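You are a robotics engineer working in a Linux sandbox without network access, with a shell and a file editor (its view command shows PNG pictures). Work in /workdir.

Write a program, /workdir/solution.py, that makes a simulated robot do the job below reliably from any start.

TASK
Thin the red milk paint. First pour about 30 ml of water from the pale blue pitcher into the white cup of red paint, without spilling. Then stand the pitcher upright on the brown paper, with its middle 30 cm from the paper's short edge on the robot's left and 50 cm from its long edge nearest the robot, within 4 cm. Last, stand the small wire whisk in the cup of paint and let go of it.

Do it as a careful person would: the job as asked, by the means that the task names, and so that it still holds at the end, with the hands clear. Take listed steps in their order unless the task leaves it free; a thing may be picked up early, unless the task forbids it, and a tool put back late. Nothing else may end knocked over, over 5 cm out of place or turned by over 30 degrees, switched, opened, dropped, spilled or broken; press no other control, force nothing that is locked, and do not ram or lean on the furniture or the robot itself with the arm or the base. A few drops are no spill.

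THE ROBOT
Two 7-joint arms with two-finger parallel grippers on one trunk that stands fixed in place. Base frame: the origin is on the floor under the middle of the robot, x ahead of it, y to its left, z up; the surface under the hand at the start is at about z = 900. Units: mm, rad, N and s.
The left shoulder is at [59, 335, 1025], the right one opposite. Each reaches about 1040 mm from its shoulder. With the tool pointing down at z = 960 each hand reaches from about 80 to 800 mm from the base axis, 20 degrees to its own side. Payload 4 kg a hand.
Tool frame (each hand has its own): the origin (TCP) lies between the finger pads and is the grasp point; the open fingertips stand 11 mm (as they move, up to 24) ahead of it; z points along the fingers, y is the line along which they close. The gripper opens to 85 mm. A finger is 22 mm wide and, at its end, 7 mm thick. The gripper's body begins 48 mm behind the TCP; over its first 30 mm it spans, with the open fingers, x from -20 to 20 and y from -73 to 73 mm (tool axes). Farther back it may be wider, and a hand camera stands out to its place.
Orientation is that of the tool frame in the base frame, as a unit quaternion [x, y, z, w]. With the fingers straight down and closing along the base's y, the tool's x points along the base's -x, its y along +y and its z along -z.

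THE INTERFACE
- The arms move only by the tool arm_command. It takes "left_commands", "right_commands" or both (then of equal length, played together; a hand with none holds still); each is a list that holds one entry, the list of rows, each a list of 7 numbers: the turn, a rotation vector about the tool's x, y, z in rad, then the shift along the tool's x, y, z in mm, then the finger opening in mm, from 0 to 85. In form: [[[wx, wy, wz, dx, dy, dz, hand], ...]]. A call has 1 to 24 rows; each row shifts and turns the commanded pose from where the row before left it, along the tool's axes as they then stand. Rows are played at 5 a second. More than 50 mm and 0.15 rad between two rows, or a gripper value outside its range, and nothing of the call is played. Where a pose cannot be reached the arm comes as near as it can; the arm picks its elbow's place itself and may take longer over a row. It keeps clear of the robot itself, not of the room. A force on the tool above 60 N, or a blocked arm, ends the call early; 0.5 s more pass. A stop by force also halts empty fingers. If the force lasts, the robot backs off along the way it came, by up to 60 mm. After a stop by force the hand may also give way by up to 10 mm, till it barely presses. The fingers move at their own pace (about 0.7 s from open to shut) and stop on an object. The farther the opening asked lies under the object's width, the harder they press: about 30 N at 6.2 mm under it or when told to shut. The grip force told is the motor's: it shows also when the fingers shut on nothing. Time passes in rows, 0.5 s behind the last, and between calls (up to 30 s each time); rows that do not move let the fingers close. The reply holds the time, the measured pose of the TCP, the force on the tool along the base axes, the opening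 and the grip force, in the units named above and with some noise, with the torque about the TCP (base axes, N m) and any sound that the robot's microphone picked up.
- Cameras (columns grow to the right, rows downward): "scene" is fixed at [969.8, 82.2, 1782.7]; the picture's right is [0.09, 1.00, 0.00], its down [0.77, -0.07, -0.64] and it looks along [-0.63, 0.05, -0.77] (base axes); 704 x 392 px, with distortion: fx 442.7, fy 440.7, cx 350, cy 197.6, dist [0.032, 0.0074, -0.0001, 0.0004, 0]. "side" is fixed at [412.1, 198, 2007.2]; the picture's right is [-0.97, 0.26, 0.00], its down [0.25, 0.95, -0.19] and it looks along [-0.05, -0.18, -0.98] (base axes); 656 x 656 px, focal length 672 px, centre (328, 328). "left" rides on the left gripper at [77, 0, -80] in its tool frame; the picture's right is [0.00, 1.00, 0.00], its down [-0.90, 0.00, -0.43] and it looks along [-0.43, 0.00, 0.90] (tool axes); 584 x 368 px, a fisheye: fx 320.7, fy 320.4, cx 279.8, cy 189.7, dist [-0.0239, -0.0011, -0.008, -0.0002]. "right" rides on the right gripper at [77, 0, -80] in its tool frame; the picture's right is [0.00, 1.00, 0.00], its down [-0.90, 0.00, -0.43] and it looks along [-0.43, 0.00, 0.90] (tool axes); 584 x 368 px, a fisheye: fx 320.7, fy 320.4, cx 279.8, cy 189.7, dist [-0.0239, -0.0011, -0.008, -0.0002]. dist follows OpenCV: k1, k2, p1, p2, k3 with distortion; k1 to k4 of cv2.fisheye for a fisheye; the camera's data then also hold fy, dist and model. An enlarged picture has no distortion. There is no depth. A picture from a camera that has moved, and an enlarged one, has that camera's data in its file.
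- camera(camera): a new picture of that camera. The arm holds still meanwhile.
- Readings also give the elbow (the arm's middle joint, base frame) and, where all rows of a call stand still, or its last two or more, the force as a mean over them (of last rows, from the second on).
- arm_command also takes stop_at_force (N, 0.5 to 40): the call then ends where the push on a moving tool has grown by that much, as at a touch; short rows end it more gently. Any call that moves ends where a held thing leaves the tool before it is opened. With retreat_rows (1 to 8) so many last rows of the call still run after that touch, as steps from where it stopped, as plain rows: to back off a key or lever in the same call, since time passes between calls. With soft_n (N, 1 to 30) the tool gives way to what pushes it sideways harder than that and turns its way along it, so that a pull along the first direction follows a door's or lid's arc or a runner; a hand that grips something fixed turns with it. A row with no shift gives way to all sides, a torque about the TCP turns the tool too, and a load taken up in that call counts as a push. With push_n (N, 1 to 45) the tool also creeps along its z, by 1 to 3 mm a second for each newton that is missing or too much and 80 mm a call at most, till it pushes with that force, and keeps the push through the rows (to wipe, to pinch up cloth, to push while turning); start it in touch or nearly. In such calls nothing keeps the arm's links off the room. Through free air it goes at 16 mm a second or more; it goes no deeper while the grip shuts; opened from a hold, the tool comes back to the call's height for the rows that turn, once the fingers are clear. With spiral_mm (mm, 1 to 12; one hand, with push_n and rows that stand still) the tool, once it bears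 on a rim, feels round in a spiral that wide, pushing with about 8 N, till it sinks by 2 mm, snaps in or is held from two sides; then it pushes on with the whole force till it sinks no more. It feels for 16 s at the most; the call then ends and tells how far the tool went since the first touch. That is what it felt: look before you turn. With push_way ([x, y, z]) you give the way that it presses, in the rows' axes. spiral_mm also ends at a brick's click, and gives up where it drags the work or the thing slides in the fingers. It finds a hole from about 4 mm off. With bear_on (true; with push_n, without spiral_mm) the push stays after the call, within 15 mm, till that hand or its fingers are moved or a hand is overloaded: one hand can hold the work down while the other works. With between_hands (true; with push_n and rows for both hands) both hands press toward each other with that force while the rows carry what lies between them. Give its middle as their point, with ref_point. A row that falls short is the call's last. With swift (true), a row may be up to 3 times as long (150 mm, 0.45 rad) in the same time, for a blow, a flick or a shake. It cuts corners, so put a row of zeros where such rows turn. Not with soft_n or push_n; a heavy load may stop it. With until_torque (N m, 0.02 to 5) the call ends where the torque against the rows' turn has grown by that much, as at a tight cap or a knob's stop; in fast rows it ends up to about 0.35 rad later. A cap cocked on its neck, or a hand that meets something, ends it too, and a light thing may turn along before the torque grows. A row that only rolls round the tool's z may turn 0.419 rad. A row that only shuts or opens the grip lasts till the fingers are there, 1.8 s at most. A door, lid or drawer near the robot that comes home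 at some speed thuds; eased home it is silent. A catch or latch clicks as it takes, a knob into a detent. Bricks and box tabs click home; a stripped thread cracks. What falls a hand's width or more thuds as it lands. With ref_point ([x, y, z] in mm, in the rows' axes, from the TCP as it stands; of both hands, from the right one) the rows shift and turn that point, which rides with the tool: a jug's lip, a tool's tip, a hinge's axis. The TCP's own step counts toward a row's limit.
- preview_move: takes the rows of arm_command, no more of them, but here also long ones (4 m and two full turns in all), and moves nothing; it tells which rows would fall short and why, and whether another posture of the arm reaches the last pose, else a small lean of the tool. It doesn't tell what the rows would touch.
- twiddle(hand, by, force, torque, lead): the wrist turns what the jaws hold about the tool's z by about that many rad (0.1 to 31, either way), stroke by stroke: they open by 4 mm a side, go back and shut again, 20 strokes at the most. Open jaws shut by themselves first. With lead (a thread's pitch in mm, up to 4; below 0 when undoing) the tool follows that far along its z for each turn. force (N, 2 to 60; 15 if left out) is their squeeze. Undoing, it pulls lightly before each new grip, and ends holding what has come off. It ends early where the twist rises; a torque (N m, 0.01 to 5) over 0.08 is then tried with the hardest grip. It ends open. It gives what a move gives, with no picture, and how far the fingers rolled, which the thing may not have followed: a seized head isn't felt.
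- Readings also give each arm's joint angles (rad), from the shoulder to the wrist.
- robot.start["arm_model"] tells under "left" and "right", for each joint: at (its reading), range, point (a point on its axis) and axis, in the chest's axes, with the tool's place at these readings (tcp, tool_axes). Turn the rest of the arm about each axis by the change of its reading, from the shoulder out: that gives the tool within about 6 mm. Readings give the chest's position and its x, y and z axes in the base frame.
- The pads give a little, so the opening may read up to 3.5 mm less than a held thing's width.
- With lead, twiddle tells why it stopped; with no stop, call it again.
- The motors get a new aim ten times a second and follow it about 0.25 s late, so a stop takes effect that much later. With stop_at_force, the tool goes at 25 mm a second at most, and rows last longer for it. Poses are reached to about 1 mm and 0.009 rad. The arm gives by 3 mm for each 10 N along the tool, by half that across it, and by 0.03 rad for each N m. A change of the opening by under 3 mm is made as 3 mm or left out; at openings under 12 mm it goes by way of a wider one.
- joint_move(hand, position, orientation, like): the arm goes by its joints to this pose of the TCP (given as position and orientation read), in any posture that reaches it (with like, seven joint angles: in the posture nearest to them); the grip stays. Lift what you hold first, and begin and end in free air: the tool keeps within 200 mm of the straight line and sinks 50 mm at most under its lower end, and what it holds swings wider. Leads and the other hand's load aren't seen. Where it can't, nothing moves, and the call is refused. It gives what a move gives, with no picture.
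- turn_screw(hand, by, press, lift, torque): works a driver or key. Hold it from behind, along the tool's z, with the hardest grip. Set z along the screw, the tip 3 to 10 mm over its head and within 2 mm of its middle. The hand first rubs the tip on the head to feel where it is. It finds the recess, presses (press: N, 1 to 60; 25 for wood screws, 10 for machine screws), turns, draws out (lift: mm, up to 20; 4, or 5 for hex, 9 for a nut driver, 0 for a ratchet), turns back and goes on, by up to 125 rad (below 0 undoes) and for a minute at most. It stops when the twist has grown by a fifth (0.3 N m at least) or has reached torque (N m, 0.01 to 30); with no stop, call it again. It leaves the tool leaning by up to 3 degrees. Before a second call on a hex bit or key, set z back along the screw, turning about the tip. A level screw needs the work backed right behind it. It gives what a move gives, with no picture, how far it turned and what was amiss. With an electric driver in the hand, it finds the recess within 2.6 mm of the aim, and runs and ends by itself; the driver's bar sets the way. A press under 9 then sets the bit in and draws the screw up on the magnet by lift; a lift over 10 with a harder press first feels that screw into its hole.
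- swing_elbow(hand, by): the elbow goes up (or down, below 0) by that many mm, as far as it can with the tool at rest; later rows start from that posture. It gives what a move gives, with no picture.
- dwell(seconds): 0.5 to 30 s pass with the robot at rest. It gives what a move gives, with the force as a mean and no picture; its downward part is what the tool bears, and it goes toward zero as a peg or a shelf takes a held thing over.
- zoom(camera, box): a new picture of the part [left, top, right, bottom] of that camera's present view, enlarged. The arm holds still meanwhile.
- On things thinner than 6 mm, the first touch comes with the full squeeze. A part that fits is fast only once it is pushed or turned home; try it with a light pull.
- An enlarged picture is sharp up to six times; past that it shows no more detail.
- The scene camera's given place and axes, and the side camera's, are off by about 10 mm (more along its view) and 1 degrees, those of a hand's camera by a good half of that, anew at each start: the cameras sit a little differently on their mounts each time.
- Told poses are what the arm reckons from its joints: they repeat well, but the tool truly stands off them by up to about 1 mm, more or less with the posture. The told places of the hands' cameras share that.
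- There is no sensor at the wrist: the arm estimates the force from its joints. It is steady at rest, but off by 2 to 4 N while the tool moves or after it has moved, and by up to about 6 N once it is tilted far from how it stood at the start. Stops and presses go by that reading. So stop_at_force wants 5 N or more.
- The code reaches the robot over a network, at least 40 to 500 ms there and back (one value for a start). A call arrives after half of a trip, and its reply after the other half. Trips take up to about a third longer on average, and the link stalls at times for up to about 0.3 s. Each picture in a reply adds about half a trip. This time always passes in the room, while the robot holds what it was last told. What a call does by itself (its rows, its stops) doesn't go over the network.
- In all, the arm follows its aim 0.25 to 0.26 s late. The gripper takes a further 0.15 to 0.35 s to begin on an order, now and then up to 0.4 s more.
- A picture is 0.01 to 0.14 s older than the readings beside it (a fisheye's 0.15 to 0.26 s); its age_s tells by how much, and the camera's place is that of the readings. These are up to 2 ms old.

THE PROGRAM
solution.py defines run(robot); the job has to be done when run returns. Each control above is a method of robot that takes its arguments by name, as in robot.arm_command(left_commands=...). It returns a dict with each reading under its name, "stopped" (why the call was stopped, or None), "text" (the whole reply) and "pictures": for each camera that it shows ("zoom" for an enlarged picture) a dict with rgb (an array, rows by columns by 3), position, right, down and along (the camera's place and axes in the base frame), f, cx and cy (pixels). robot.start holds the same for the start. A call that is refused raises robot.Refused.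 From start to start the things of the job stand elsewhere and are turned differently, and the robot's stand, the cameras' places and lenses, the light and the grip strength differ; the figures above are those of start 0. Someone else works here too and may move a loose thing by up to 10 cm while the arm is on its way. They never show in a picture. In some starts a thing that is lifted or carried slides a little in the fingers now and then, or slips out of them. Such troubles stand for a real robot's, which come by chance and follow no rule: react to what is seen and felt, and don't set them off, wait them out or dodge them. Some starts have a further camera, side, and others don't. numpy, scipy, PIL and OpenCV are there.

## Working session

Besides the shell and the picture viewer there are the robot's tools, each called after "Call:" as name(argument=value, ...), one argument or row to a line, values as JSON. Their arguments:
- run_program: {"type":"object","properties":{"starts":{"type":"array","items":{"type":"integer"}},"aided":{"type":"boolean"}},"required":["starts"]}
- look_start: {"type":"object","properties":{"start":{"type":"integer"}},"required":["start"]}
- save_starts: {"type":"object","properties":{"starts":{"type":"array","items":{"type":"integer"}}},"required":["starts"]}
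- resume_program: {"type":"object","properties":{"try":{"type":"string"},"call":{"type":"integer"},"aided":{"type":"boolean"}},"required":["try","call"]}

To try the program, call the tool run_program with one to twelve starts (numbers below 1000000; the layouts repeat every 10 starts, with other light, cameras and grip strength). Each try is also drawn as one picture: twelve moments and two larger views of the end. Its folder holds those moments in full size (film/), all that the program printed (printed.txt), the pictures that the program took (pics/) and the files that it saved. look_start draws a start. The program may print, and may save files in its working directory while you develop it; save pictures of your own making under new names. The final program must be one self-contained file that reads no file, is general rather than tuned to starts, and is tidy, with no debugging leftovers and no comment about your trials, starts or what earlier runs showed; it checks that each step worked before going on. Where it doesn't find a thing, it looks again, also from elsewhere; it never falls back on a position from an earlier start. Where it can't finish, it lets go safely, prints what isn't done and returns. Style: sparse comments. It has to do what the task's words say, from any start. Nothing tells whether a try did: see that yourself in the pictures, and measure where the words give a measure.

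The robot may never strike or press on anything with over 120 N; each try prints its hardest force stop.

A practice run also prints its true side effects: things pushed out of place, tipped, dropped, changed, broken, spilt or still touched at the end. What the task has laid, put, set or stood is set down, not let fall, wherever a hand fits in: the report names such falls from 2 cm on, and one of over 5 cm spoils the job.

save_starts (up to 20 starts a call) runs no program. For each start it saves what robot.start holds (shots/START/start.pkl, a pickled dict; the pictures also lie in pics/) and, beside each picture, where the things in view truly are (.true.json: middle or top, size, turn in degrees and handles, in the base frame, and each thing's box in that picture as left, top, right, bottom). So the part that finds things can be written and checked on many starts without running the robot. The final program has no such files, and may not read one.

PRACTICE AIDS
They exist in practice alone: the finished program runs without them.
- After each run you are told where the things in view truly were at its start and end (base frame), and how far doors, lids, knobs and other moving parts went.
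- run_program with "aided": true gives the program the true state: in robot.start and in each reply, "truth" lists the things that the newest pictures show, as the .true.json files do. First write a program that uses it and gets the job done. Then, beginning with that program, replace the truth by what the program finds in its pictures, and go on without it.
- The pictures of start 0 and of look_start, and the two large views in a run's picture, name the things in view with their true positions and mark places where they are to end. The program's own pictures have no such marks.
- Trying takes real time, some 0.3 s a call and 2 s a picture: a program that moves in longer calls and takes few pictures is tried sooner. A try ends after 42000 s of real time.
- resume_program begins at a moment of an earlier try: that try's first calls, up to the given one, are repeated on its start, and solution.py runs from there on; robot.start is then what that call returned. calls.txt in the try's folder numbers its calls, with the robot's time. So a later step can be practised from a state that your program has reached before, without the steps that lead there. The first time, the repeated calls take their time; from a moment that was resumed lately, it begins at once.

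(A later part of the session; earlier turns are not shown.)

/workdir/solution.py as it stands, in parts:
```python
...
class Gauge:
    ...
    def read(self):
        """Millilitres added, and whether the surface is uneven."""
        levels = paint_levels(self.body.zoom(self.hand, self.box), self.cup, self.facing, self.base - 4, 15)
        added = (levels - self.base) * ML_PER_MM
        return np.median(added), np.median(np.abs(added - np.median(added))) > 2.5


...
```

Call:
run_program(
  starts=[550,551,552,553,554,555,556,557,558,559],
)

```text
start 550: the program ran to its end; ended at 241 s after 135 calls; force stops 0; side effects: none; picture: runs/059_start550/film.png
truly, at the start (base frame, mm): pale blue pitcher middle [627.0, 249.0, 978.0], turned 99.0 degrees; paint cup middle [358.0, -216.0, 938.0], turned -148.0 degrees; papered table top top [540.0, -350.0, 900.0], turned -90.0 degrees; mini whisk middle [316.0, -49.0, 912.0], turned -6.0 degrees; white mixing cup middle [280.0, 545.0, 938.0], turned -90.0 degrees; bottle cap middle [326.0, 273.0, 1030.0], turned -28.0 degrees; kitchen scale tare button middle [238.0, 679.0, 919.0], slid to -0.0 (shut 0.0, open 2.0); two-inch paint brush middle [405.0, 7.0, 907.0], turned 4.0 degrees; powder spoon middle [475.0, 650.0, 909.0], turned -87.0 degrees; kitchen scale middle [320.0, 740.0, 909.0], turned -86.0 degrees; yellow mixing cup middle [580.0, 550.0, 938.0], turned -90.0 degrees; bonding agent bottle middle [326.0, 273.0, 967.0], turned -28.0 degrees; kraft paper sheet middle [534.0, -366.0, 900.0], its own corners [[172.0, 361.0, 900.0], [165.0, -1089.0, 900.0], [887.0, -1094.0, 900.0], [888.0, 385.0, 900.0]], 100% lying open; powder tub middle [590.0, 760.0, 943.0], turned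 -55.0 degrees; mixer switch middle [424.0, 872.0, 933.0], slid to 0.0 (shut 0.0, open 12.0); used measuring scoop middle [356.0, 181.0, 918.0], turned -90.0 degrees
truly, at the end (base frame, mm): pale blue pitcher middle [659.0, 74.0, 978.0], turned 172.0 degrees; paint cup middle [358.0, -216.0, 938.0], turned -148.0 degrees; papered table top top [540.0, -350.0, 900.0], turned -90.0 degrees; mini whisk middle [379.0, -204.0, 960.0], turned -150.0 degrees; bottle cap middle [324.0, 270.0, 1030.0], turned -28.0 degrees; bonding agent bottle middle [324.0, 270.0, 967.0], turned -28.0 degrees; white mixing cup middle [280.0, 545.0, 938.0], turned -90.0 degrees; half-painted board middle [504.0, -474.0, 910.0], turned -21.0 degrees; used measuring scoop middle [355.0, 179.0, 918.0], turned -90.0 degrees; kraft paper sheet middle [534.0, -367.0, 901.0], its own corners [[170.0, 358.0, 900.0], [165.0, -1089.0, 900.0], [887.0, -1094.0, 900.0], [886.0, 386.0, 900.0]], 100% lying open; kitchen scale tare button middle [238.0, 679.0, 919.0], slid to -0.0 (shut 0.0, open 2.0); powder spoon middle [475.0, 650.0, 909.0], turned -87.0 degrees; yellow mixing cup middle [580.0, 550.0, 938.0], turned -90.0 degrees
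truly, parts that move: kitchen scale tare button slides from 0 (shut) to 2 (open) mm: -0 at the start, -0 to -0 on the way, -0 at the end; mixer switch slides from 0 (shut) to 12 (open) mm: 0 at the start, 0 to 0 on the way, 0 at the end
Done, with about 31 ml poured.

start 551: the program ran to its end; ended at 269 s after 142 calls; force stops 0; side effects: none; picture: runs/059_start551/film.png
truly, at the start (base frame, mm): pale blue pitcher middle [510.0, 370.0, 978.0], turned 89.0 degrees; paint cup middle [502.0, -71.0, 938.0], turned -75.0 degrees; papered table top top [540.0, -300.0, 900.0], turned -90.0 degrees; mini whisk middle [316.0, 1.0, 912.0], turned -6.0 degrees; bottle cap middle [326.0, 323.0, 1030.0], turned -28.0 degrees; bonding agent bottle middle [326.0, 323.0, 967.0], turned -28.0 degrees; used measuring scoop middle [356.0, 231.0, 918.0], turned -90.0 degrees; two-inch paint brush middle [405.0, 57.0, 907.0], turned 4.0 degrees; kraft paper sheet middle [534.0, -316.0, 900.0], its own corners [[172.0, 411.0, 900.0], [165.0, -1039.0, 900.0], [887.0, -1044.0, 900.0], [888.0, 435.0, 900.0]], 100% lying open
truly, at the end (base frame, mm): pale blue pitcher middle [660.0, 118.0, 978.0], turned 171.0 degrees; paint cup middle [502.0, -70.0, 938.0], turned -75.0 degrees; papered table top top [540.0, -300.0, 900.0], turned -90.0 degrees; mini whisk middle [527.0, -62.0, 961.0], turned -150.0 degrees; bottle cap middle [325.0, 322.0, 1030.0], turned -28.0 degrees; bonding agent bottle middle [325.0, 322.0, 967.0], turned -28.0 degrees; white mixing cup middle [280.0, 595.0, 938.0], turned -90.0 degrees; used measuring scoop middle [356.0, 231.0, 918.0], turned -90.0 degrees; half-painted board middle [504.0, -424.0, 910.0], turned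 -21.0 degrees; kraft paper sheet middle [534.0, -316.0, 900.0], its own corners [[171.0, 410.0, 900.0], [166.0, -1040.0, 900.0], [888.0, -1044.0, 900.0], [887.0, 436.0, 900.0]], 100% lying open; wax lump middle [340.0, -698.0, 906.0], turned -90.0 degrees
Done, with about 31 ml poured.

start 552: the program ran to its end; ended at 260 s after 139 calls; force stops 0; side effects: none; picture: runs/059_start552/film.png
truly, at the start (base frame, mm): pale blue pitcher middle [535.0, 141.0, 978.0], turned -105.0 degrees; paint cup middle [521.0, -184.0, 938.0], turned 108.0 degrees; papered table top top [540.0, -400.0, 900.0], turned -90.0 degrees; mini whisk middle [316.0, -99.0, 912.0], turned -6.0 degrees; bottle cap middle [326.0, 223.0, 1030.0], turned -28.0 degrees; bonding agent bottle middle [326.0, 223.0, 967.0], turned -28.0 degrees; used measuring scoop middle [356.0, 131.0, 918.0], turned -90.0 degrees; two-inch paint brush middle [405.0, -43.0, 907.0], turned 4.0 degrees; kraft paper sheet middle [534.0, -416.0, 900.0], its own corners [[172.0, 311.0, 900.0], [165.0, -1139.0, 900.0], [887.0, -1144.0, 900.0], [888.0, 335.0, 900.0]], 100% lying open
truly, at the end (base frame, mm): pale blue pitcher middle [661.0, 26.0, 978.0], turned -145.0 degrees; paint cup middle [520.0, -183.0, 938.0], turned 108.0 degrees; papered table top top [540.0, -400.0, 900.0], turned -90.0 degrees; mini whisk middle [545.0, -180.0, 960.0], turned -179.0 degrees; bottle cap middle [326.0, 222.0, 1030.0], turned -28.0 degrees; white mixing cup middle [280.0, 495.0, 938.0], turned -90.0 degrees; bonding agent bottle middle [326.0, 222.0, 967.0], turned -28.0 degrees; kitchen scale tare button middle [238.0, 629.0, 919.0], slid to -0.0 (shut 0.0, open 2.0); powder spoon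 middle [475.0, 600.0, 909.0], turned -87.0 degrees; half-painted board middle [504.0, -525.0, 910.0], turned -21.0 degrees; kraft paper sheet middle [534.0, -416.0, 900.0], its own corners [[172.0, 310.0, 900.0], [165.0, -1139.0, 900.0], [887.0, -1144.0, 900.0], [888.0, 335.0, 900.0]], 100% lying open; yellow mixing cup middle [580.0, 500.0, 938.0], turned -90.0 degrees; kitchen scale middle [320.0, 690.0, 909.0], turned -86.0 degrees; used measuring scoop middle [356.0, 131.0, 918.0], turned -90.0 degrees
truly, parts that move: kitchen scale tare button slides from 0 (shut) to 2 (open) mm: -0 at the start, -0 to -0 on the way, -0 at the end
Done, with about 31 ml poured.

start 553: the program ran to its end; ended at 387 s after 215 calls; force stops 0; side effects: none; picture: runs/059_start553/film.png
truly, at the start (base frame, mm): pale blue pitcher middle [673.0, 237.0, 978.0], turned -136.0 degrees; paint cup middle [195.0, -198.0, 938.0], turned 92.0 degrees; papered table top top [540.0, -400.0, 900.0], turned -90.0 degrees; mini whisk middle [316.0, -99.0, 912.0], turned -6.0 degrees; white mixing cup middle [280.0, 495.0, 938.0], turned -90.0 degrees; kitchen scale tare button middle [238.0, 629.0, 919.0], slid to -0.0 (shut 0.0, open 2.0); powder spoon middle [475.0, 600.0, 909.0], turned -87.0 degrees; kitchen scale middle [320.0, 690.0, 909.0], turned -86.0 degrees; bottle cap middle [326.0, 223.0, 1030.0], turned -28.0 degrees; yellow mixing cup middle [580.0, 500.0, 938.0], turned -90.0 degrees; two-inch paint brush middle [405.0, -43.0, 907.0], turned 4.0 degrees; kraft paper sheet middle [534.0, -416.0, 900.0], its own corners [[172.0, 311.0, 900.0], [165.0, -1139.0, 900.0], [887.0, -1144.0, 900.0], [888.0, 335.0, 900.0]], 100% lying open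; mixer switch middle [424.0, 822.0, 933.0], slid to 0.0 (shut 0.0, open 12.0); bonding agent bottle middle [326.0, 223.0, 967.0], turned -28.0 degrees; powder tub middle [590.0, 710.0, 943.0], turned -55.0 degrees; cordless paint mixer middle [423.0, 822.0, 915.0], turned -90.0 degrees
truly, at the end (base frame, mm): pale blue pitcher middle [648.0, 19.0, 978.0], turned 32.0 degrees; paint cup middle [195.0, -198.0, 938.0], turned 92.0 degrees; papered table top top [540.0, -400.0, 900.0], turned -90.0 degrees; mini whisk middle [172.0, -203.0, 959.0], turned 12.0 degrees; bottle cap middle [325.0, 223.0, 1030.0], turned -28.0 degrees; white mixing cup middle [280.0, 495.0, 938.0], turned -90.0 degrees; bonding agent bottle middle [325.0, 223.0, 967.0], turned -28.0 degrees; kitchen scale tare button middle [238.0, 629.0, 919.0], slid to -0.0 (shut 0.0, open 2.0); half-painted board middle [504.0, -525.0, 910.0], turned -21.0 degrees; powder spoon middle [475.0, 600.0, 909.0], turned -87.0 degrees; kraft paper sheet middle [534.0, -416.0, 900.0], its own corners [[172.0, 310.0, 900.0], [165.0, -1139.0, 900.0], [887.0, -1144.0, 900.0], [888.0, 335.0, 900.0]], 100% lying open; yellow mixing cup middle [580.0, 500.0, 938.0], turned -90.0 degrees; kitchen scale middle [320.0, 690.0, 909.0], turned -86.0 degrees; used measuring scoop middle [356.0, 131.0, 918.0], turned -90.0 degrees
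truly, parts that move: kitchen scale tare button slides from 0 (shut) to 2 (open) mm: -0 at the start, -0 to -0 on the way, -0 at the end; mixer switch slides from 0 (shut) to 12 (open) mm: 0 at the start, 0 to 0 on the way, 0 at the end
Done, with about 29 ml poured.

start 554: the program ran to its end; ended at 266 s after 148 calls; force stops 0; side effects: none; picture: runs/059_start554/film.png
truly, at the start (base frame, mm): pale blue pitcher middle [568.0, 288.0, 978.0], turned 160.0 degrees; paint cup middle [498.0, -144.0, 938.0], turned 154.0 degrees; papered table top top [540.0, -300.0, 900.0], turned -90.0 degrees; mini whisk middle [316.0, 1.0, 912.0], turned -6.0 degrees; bottle cap middle [326.0, 323.0, 1030.0], turned -28.0 degrees; bonding agent bottle middle [326.0, 323.0, 967.0], turned -28.0 degrees; used measuring scoop middle [356.0, 231.0, 918.0], turned -90.0 degrees; two-inch paint brush middle [405.0, 57.0, 907.0], turned 4.0 degrees; kraft paper sheet middle [534.0, -316.0, 900.0], its own corners [[172.0, 411.0, 900.0], [165.0, -1039.0, 900.0], [887.0, -1044.0, 900.0], [888.0, 435.0, 900.0]], 100% lying open; half-painted board middle [504.0, -425.0, 910.0], turned -21.0 degrees
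truly, at the end (base frame, mm): pale blue pitcher middle [659.0, 127.0, 978.0], turned -141.0 degrees; paint cup middle [497.0, -144.0, 938.0], turned 151.0 degrees; papered table top top [540.0, -300.0, 900.0], turned -90.0 degrees; mini whisk middle [520.0, -134.0, 960.0], turned -159.0 degrees; bottle cap middle [323.0, 319.0, 1030.0], turned -27.0 degrees; bonding agent bottle middle [323.0, 319.0, 967.0], turned -27.0 degrees; white mixing cup middle [280.0, 595.0, 938.0], turned -90.0 degrees; used measuring scoop middle [354.0, 227.0, 918.0], turned -90.0 degrees; half-painted board middle [504.0, -425.0, 910.0], turned -21.0 degrees; kraft paper sheet middle [533.0, -317.0, 901.0], its own corners [[169.0, 406.0, 900.0], [165.0, -1040.0, 900.0], [887.0, -1044.0, 900.0], [884.0, 436.0, 900.0]], 100% lying open; wax lump middle [339.0, -698.0, 906.0], turned -89.0 degrees
Done, with about 29 ml poured.

start 555: the program ran to its end; ended at 250 s after 139 calls; force stops 0; side effects: none; picture: runs/059_start555/film.png
truly, at the start (base frame, mm): pale blue pitcher middle [552.0, 197.0, 978.0], turned 75.0 degrees; paint cup middle [357.0, -229.0, 938.0], turned -89.0 degrees; papered table top top [540.0, -350.0, 900.0], turned -90.0 degrees; mini whisk middle [316.0, -49.0, 912.0], turned -6.0 degrees; white mixing cup middle [280.0, 545.0, 938.0], turned -90.0 degrees; bottle cap middle [326.0, 273.0, 1030.0], turned -28.0 degrees; kitchen scale tare button middle [238.0, 679.0, 919.0], slid to -0.0 (shut 0.0, open 2.0); powder spoon middle [475.0, 650.0, 909.0], turned -87.0 degrees; kitchen scale middle [320.0, 740.0, 909.0], turned -86.0 degrees; yellow mixing cup middle [580.0, 550.0, 938.0], turned -90.0 degrees; bonding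 agent bottle middle [326.0, 273.0, 967.0], turned -28.0 degrees; two-inch paint brush middle [405.0, 7.0, 907.0], turned 4.0 degrees; kraft paper sheet middle [534.0, -366.0, 900.0], its own corners [[172.0, 361.0, 900.0], [165.0, -1089.0, 900.0], [887.0, -1094.0, 900.0], [888.0, 385.0, 900.0]], 100% lying open; powder tub middle [590.0, 760.0, 943.0], turned -55.0 degrees; mixer switch middle [424.0, 872.0, 933.0], slid to 0.0 (shut 0.0, open 12.0); cordless paint mixer middle [423.0, 872.0, 915.0], turned -90.0 degrees
truly, at the end (base frame, mm): pale blue pitcher middle [659.0, 75.0, 978.0], turned -165.0 degrees; paint cup middle [355.0, -231.0, 938.0], turned -87.0 degrees; papered table top top [540.0, -350.0, 900.0], turned -90.0 degrees; mini whisk middle [378.0, -224.0, 959.0], turned -165.0 degrees; bottle cap middle [325.0, 273.0, 1030.0], turned -28.0 degrees; bonding agent bottle middle [325.0, 273.0, 967.0], turned -28.0 degrees; white mixing cup middle [280.0, 545.0, 938.0], turned -90.0 degrees; half-painted board middle [504.0, -475.0, 910.0], turned -21.0 degrees; used measuring scoop middle [356.0, 181.0, 918.0], turned -90.0 degrees; kraft paper sheet middle [534.0, -366.0, 900.0], its own corners [[172.0, 361.0, 900.0], [165.0, -1089.0, 900.0], [887.0, -1094.0, 900.0], [888.0, 385.0, 900.0]], 100% lying open
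truly, parts that move: kitchen scale tare button slides from 0 (shut) to 2 (open) mm: -0 at the start, -0 to -0 on the way, -0 at the end; mixer switch slides from 0 (shut) to 12 (open) mm: 0 at the start, 0 to 0 on the way, 0 at the end
Done, with about 29 ml poured.

start 556: the program ran to its end; ended at 299 s after 171 calls; force stops 0; side effects: none; picture: runs/059_start556/film.png
truly, at the start (base frame, mm): pale blue pitcher middle [621.0, 328.0, 978.0], turned 39.0 degrees; paint cup middle [225.0, -186.0, 938.0], turned -66.0 degrees; papered table top top [540.0, -350.0, 900.0], turned -90.0 degrees; mini whisk middle [316.0, -49.0, 912.0], turned -6.0 degrees; white mixing cup middle [280.0, 545.0, 938.0], turned -90.0 degrees; kitchen scale tare button middle [238.0, 679.0, 919.0], slid to -0.0 (shut 0.0, open 2.0); kitchen scale middle [320.0, 740.0, 909.0], turned -86.0 degrees; powder spoon middle [475.0, 650.0, 909.0], turned -87.0 degrees; two-inch paint brush middle [405.0, 7.0, 907.0], turned 4.0 degrees; bottle cap middle [326.0, 273.0, 1030.0], turned -28.0 degrees; yellow mixing cup middle [580.0, 550.0, 938.0], turned -90.0 degrees; bonding agent bottle middle [326.0, 273.0, 967.0], turned -28.0 degrees; mixer switch middle [424.0, 872.0, 933.0], slid to 0.0 (shut 0.0, open 12.0); kraft paper sheet middle [534.0, -366.0, 900.0], its own corners [[172.0, 361.0, 900.0], [165.0, -1089.0, 900.0], [887.0, -1094.0, 900.0], [888.0, 385.0, 900.0]], 100% lying open; powder tub middle [590.0, 760.0, 943.0], turned -55.0 degrees; cordless paint mixer middle [423.0, 872.0, 915.0], turned -90.0 degrees
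truly, at the end (base frame, mm): pale blue pitcher middle [644.0, 71.0, 978.0], turned 16.0 degrees; paint cup middle [225.0, -186.0, 938.0], turned -67.0 degrees; papered table top top [540.0, -350.0, 900.0], turned -90.0 degrees; mini whisk middle [200.0, -190.0, 960.0], turned 14.0 degrees; bottle cap middle [326.0, 272.0, 1030.0], turned -28.0 degrees; bonding agent bottle middle [326.0, 272.0, 967.0], turned -28.0 degrees; white mixing cup middle [280.0, 545.0, 938.0], turned -90.0 degrees; half-painted board middle [504.0, -475.0, 910.0], turned -21.0 degrees; used measuring scoop middle [356.0, 181.0, 918.0], turned -90.0 degrees; kraft paper sheet middle [534.0, -366.0, 900.0], its own corners [[172.0, 360.0, 900.0], [165.0, -1089.0, 900.0], [887.0, -1094.0, 900.0], [888.0, 385.0, 900.0]], 100% lying open; kitchen scale tare button middle [238.0, 679.0, 919.0], slid to -0.0 (shut 0.0, open 2.0); powder spoon middle [475.0, 650.0, 909.0], turned -87.0 degrees; yellow mixing cup middle [580.0, 550.0, 938.0], turned -90.0 degrees
truly, parts that move: kitchen scale tare button slides from 0 (shut) to 2 (open) mm: -0 at the start, -0 to -0 on the way, -0 at the end; mixer switch slides from 0 (shut) to 12 (open) mm: 0 at the start, 0 to 0 on the way, 0 at the end
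Done, with about 28 ml poured.

start 557: the program ran to its end; ended at 321 s after 175 calls; force stops 0; side effects: none; picture: runs/059_start557/film.png
truly, at the start (base frame, mm): pale blue pitcher middle [745.0, 215.0, 978.0], turned -170.0 degrees; paint cup middle [247.0, -120.0, 938.0], turned 138.0 degrees; papered table top top [590.0, -300.0, 900.0], turned -90.0 degrees; mini whisk middle [366.0, 1.0, 912.0], turned -6.0 degrees; white mixing cup middle [330.0, 595.0, 938.0], turned -90.0 degrees; kitchen scale tare button middle [288.0, 729.0, 919.0], slid to -0.0 (shut 0.0, open 2.0); bottle cap middle [376.0, 323.0, 1030.0], turned -28.0 degrees; kitchen scale middle [370.0, 790.0, 909.0], turned -86.0 degrees; bonding agent bottle middle [376.0, 323.0, 967.0], turned -28.0 degrees; two-inch paint brush middle [455.0, 57.0, 907.0], turned 4.0 degrees; powder spoon middle [525.0, 700.0, 909.0], turned -87.0 degrees; kraft paper sheet middle [584.0, -316.0, 900.0], its own corners [[222.0, 411.0, 900.0], [215.0, -1039.0, 900.0], [937.0, -1044.0, 900.0], [938.0, 435.0, 900.0]], 100% lying open; yellow mixing cup middle [630.0, 600.0, 938.0], turned -90.0 degrees; used measuring scoop middle [406.0, 231.0, 918.0], turned -90.0 degrees
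truly, at the end (base frame, mm): pale blue pitcher middle [709.0, 121.0, 978.0], turned -172.0 degrees; paint cup middle [247.0, -120.0, 938.0], turned 138.0 degrees; papered table top top [590.0, -300.0, 900.0], turned -90.0 degrees; mini whisk middle [223.0, -120.0, 960.0], turned -1.0 degrees; bottle cap middle [375.0, 321.0, 1030.0], turned -28.0 degrees; bonding agent bottle middle [375.0, 321.0, 967.0], turned -28.0 degrees; white mixing cup middle [330.0, 595.0, 938.0], turned -90.0 degrees; used measuring scoop middle [405.0, 230.0, 918.0], turned -90.0 degrees; half-painted board middle [554.0, -425.0, 910.0], turned -21.0 degrees; wax lump middle [389.0, -697.0, 906.0], turned -90.0 degrees; kitchen scale tare button middle [288.0, 729.0, 919.0], slid to -0.0 (shut 0.0, open 2.0)
truly, parts that move: kitchen scale tare button slides from 0 (shut) to 2 (open) mm: -0 at the start, -0 to -0 on the way, -0 at the end
Trying again: found no way on with the pitcher.
Done, with about 33 ml poured.

start 558: the program ran to its end; ended at 299 s after 163 calls; force stops 0; side effects: none; picture: runs/059_start558/film.png
truly, at the start (base frame, mm): pale blue pitcher middle [647.0, 269.0, 978.0], turned -70.0 degrees; paint cup middle [291.0, -153.0, 938.0], turned 99.0 degrees; papered table top top [540.0, -300.0, 900.0], turned -90.0 degrees; mini whisk middle [316.0, 1.0, 912.0], turned -6.0 degrees; white mixing cup middle [280.0, 595.0, 938.0], turned -90.0 degrees; bottle cap middle [326.0, 323.0, 1030.0], turned -28.0 degrees; kitchen scale tare button middle [238.0, 729.0, 919.0], slid to -0.0 (shut 0.0, open 2.0); powder spoon middle [475.0, 700.0, 909.0], turned -87.0 degrees; bonding agent bottle middle [326.0, 323.0, 967.0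], turned -28.0 degrees; kitchen scale middle [320.0, 790.0, 909.0], turned -86.0 degrees; two-inch paint brush middle [405.0, 57.0, 907.0], turned 4.0 degrees; yellow mixing cup middle [580.0, 600.0, 938.0], turned -90.0 degrees; kraft paper sheet middle [534.0, -316.0, 900.0], its own corners [[172.0, 411.0, 900.0], [165.0, -1039.0, 900.0], [887.0, -1044.0, 900.0], [888.0, 435.0, 900.0]], 100% lying open; half-painted board middle [504.0, -424.0, 910.0], turned -21.0 degrees; used measuring scoop middle [356.0, 231.0, 918.0], turned -90.0 degrees; mixer switch middle [424.0, 922.0, 933.0], slid to 0.0 (shut 0.0, open 12.0)
truly, at the end (base frame, mm): pale blue pitcher middle [648.0, 115.0, 978.0], turned 37.0 degrees; paint cup middle [291.0, -153.0, 938.0], turned 99.0 degrees; papered table top top [540.0, -300.0, 900.0], turned -90.0 degrees; mini whisk middle [268.0, -145.0, 960.0], turned -16.0 degrees; bottle cap middle [326.0, 323.0, 1030.0], turned -28.0 degrees; bonding agent bottle middle [326.0, 323.0, 967.0], turned -28.0 degrees; white mixing cup middle [280.0, 595.0, 938.0], turned -90.0 degrees; used measuring scoop middle [356.0, 231.0, 918.0], turned -90.0 degrees; half-painted board middle [504.0, -424.0, 910.0], turned -21.0 degrees; kraft paper sheet middle [534.0, -316.0, 900.0], its own corners [[172.0, 411.0, 900.0], [165.0, -1039.0, 900.0], [887.0, -1044.0, 900.0], [888.0, 435.0, 900.0]], 100% lying open; wax lump middle [339.0, -697.0, 906.0], turned -90.0 degrees
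truly, parts that move: kitchen scale tare button slides from 0 (shut) to 2 (open) mm: -0 at the start, -0 to -0 on the way, -0 at the end; mixer switch slides from 0 (shut) to 12 (open) mm: 0 at the start, 0 to 0 on the way, 0 at the end
Done, with about 28 ml poured.

start 559: the program ran to its end; ended at 258 s after 134 calls; force stops 0; side effects: none; picture: runs/059_start559/film.png
truly, at the start (base frame, mm): pale blue pitcher middle [562.0, 248.0, 978.0], turned -61.0 degrees; paint cup middle [524.0, -175.0, 938.0], turned -102.0 degrees; papered table top top [540.0, -400.0, 900.0], turned -90.0 degrees; mini whisk middle [316.0, -99.0, 912.0], turned -6.0 degrees; white mixing cup middle [280.0, 495.0, 938.0], turned -90.0 degrees; kitchen scale tare button middle [238.0, 629.0, 919.0], slid to -0.0 (shut 0.0, open 2.0); kitchen scale middle [320.0, 690.0, 909.0], turned -86.0 degrees; powder spoon middle [475.0, 600.0, 909.0], turned -87.0 degrees; two-inch paint brush middle [405.0, -43.0, 907.0], turned 4.0 degrees; yellow mixing cup middle [580.0, 500.0, 938.0], turned -90.0 degrees; bottle cap middle [326.0, 223.0, 1030.0], turned -28.0 degrees; mixer switch middle [424.0, 822.0, 933.0], slid to 0.0 (shut 0.0, open 12.0); cordless paint mixer middle [423.0, 822.0, 915.0], turned -90.0 degrees; powder tub middle [590.0, 710.0, 943.0], turned -55.0 degrees; bonding agent bottle middle [326.0, 223.0, 967.0], turned -28.0 degrees; used measuring scoop middle [356.0, 131.0, 918.0], turned -90.0 degrees
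truly, at the end (base frame, mm): pale blue pitcher middle [657.0, 29.0, 978.0], turned -121.0 degrees; paint cup middle [525.0, -175.0, 938.0], turned -103.0 degrees; papered table top top [540.0, -400.0, 900.0], turned -90.0 degrees; mini whisk middle [550.0, -175.0, 960.0], turned 179.0 degrees; bottle cap middle [326.0, 223.0, 1030.0], turned -28.0 degrees; white mixing cup middle [280.0, 495.0, 938.0], turned -90.0 degrees; bonding agent bottle middle [326.0, 223.0, 967.0], turned -28.0 degrees; kitchen scale tare button middle [238.0, 629.0, 919.0], slid to -0.0 (shut 0.0, open 2.0); powder spoon middle [475.0, 600.0, 909.0], turned -87.0 degrees; half-painted board middle [504.0, -524.0, 910.0], turned -21.0 degrees; kraft paper sheet middle [534.0, -416.0, 900.0], its own corners [[172.0, 311.0, 900.0], [165.0, -1139.0, 900.0], [887.0, -1144.0, 900.0], [888.0, 335.0, 900.0]], 100% lying open; yellow mixing cup middle [580.0, 500.0, 938.0], turned -90.0 degrees; kitchen scale middle [320.0, 690.0, 909.0], turned -86.0 degrees; used measuring scoop middle [356.0, 131.0, 918.0], turned -90.0 degrees
truly, parts that move: kitchen scale tare button slides from 0 (shut) to 2 (open) mm: -0 at the start, -0 to -0 on the way, -0 at the end; mixer switch slides from 0 (shut) to 12 (open) mm: 0 at the start, 0 to 0 on the way, 0 at the end
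Done, with about 30 ml poured.
```

```bash
cd /workdir && md5sum solution.py old/solution_final_g.py && python3 - <<'E'
import numpy as np
goal={0:(648,75),5:(648,75),6:(648,75),1:(648,125),4:(648,125),8:(648,125),2:(648,25),3:(648,25),9:(648,25),7:(698,125)}
jug={550:(659,74),551:(660,118),552:(661,26),553:(648,19),554:(659,127),555:(659,75),556:(644,71),557:(709,121),558:(648,115),559:(657,29)}
cup={550:(358,-216),551:(502,-70),552:(520,-183),553:(195,-198),554:(497,-144),555:(355,-231),556:(225,-186),557:(247,-120),558:(291,-153),559:(525,-175)}
wh={550:(379,-204),551:(527,-62),552:(545,-180),553:(172,-203),554:(520,-134),555:(378,-224),556:(200,-190),557:(223,-120),558:(268,-145),559:(550,-175)}
for s in jug: print(s,'pitcher off %.0f mm'%np.hypot(*np.subtract(jug[s],goal[s%10])),'whisk from cup centre %.0f mm'%np.hypot(*np.subtract(wh[s],cup[s])), open(f'runs/059_start{s}/printed.txt').read().replace('\n',' | '))
E
echo; grep -n "open(\|pickle\|truth\|np.load\|np.save\|imwrite\|\.save(" solution.py; echo "--- prints"; grep -n "print(" solution.py; echo "--- comments"; grep -n "#" solution.py; python3 -c "import ast;ast.parse(open('/workdir/solution.py').read());print('parses')"
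```

```text
18251bce9776c67ff7d5b9b961e20560  solution.py
18251bce9776c67ff7d5b9b961e20560  old/solution_final_g.py
550 pitcher off 11 mm whisk from cup centre 24 mm Done, with about 31 ml poured. | 
551 pitcher off 14 mm whisk from cup centre 26 mm Done, with about 31 ml poured. | 
552 pitcher off 13 mm whisk from cup centre 25 mm Done, with about 31 ml poured. | 
553 pitcher off 6 mm whisk from cup centre 24 mm Done, with about 29 ml poured. | 
554 pitcher off 11 mm whisk from cup centre 25 mm Done, with about 29 ml poured. | 
555 pitcher off 11 mm whisk from cup centre 24 mm Done, with about 29 ml poured. | 
556 pitcher off 6 mm whisk from cup centre 25 mm Done, with about 28 ml poured. | 
557 pitcher off 12 mm whisk from cup centre 24 mm Trying again: found no way on with the pitcher. | Done, with about 33 ml poured. | 
558 pitcher off 10 mm whisk from cup centre 24 mm Done, with about 28 ml poured. | 
559 pitcher off 10 mm whisk from cup centre 25 mm Done, with about 30 ml poured. | 

--- prints
1707:            print(f"Trying again: {why}.")
1719:        print(f"Stopped: {why}. Not done: {'; '.join(steps)}.")
1723:        print(f"Could not clear the hands: {why}.")
1725:        print(f"Done, with about {job.poured:.0f} ml poured.")
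--- comments
28:# ---------------------------------------------------------------- geometry (poses are 4 x 4, also stacked)
119:# ---------------------------------------------------------------- the arms
203:# ---------------------------------------------------------------- the link to the robot
326:# ---------------------------------------------------------------- pictures
488:# ---------------------------------------------------------------- colours
539:# ---------------------------------------------------------------- shapes, as lists of convex parts
574:# The whisk's frame: origin in the middle of the handle, x toward the wires.
646:# ---------------------------------------------------------------- finding things
805:# ---------------------------------------------------------------- planning
816:LIFTING_BEND = 0.55  # with less bend in the elbow, the arm cannot make up for the pitcher's sag
1087:# ---------------------------------------------------------------- the job
1089:# Where the hand cameras go to see the table: hand, camera place, point looked at, roll in degrees.
1097:SLIDES = [(0, 0), (0, -10), (0, 10), (0, -20), (0, 20), (12, 0), (24, 0)]  # of the pitcher in the fingers, mm and degrees
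1099:RELIEF = 20.0  # how far the pressing hand rises to be free of the cup
1101:ML_PER_RAD = 1100.0  # what the pitcher gives in the end for a tilt past the brink
1102:ML_AHEAD = 14.0  # the tilt is set for this much more than is wanted, to keep the stream brisk
1103:ML_LATE = 2.0  # what still runs out as the pitcher is tipped back
1104:ML_SHORT = 4.5  # a greater lack is topped up
1106:# A still, a stirred and a churning surface: ml that it reads too low, its scatter, and the odds that it looks uneven.
1174:    # ------------------------------------------------------------ getting about
1239:    # ------------------------------------------------------------ looking
1295:    # ------------------------------------------------------------ holding the cup
1358:    # ------------------------------------------------------------ taking and carrying
1573:    # ------------------------------------------------------------ the three steps
parses
```

View /workdir/runs/059_start557/film.png

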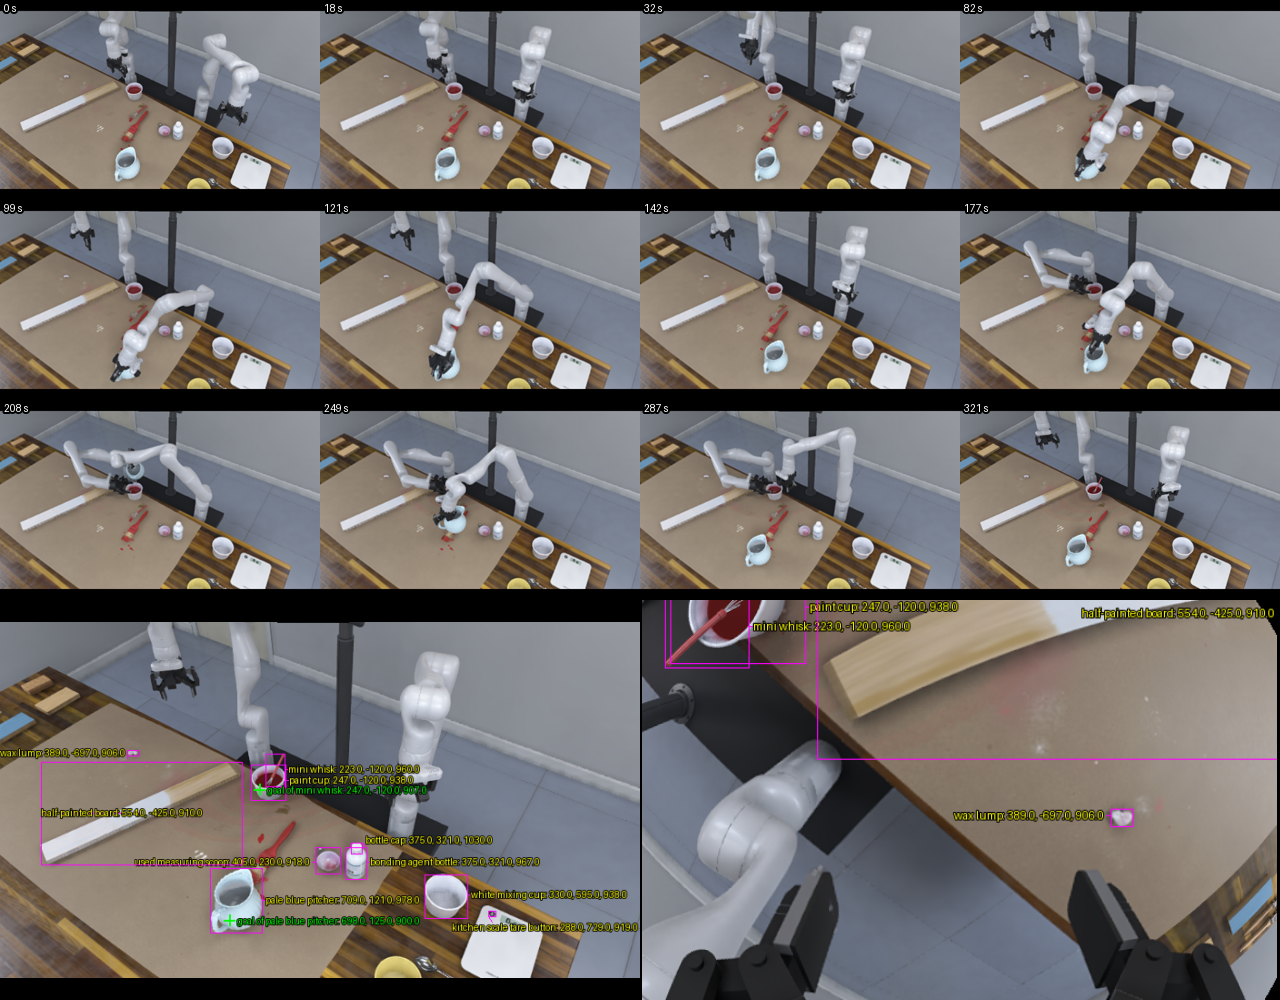

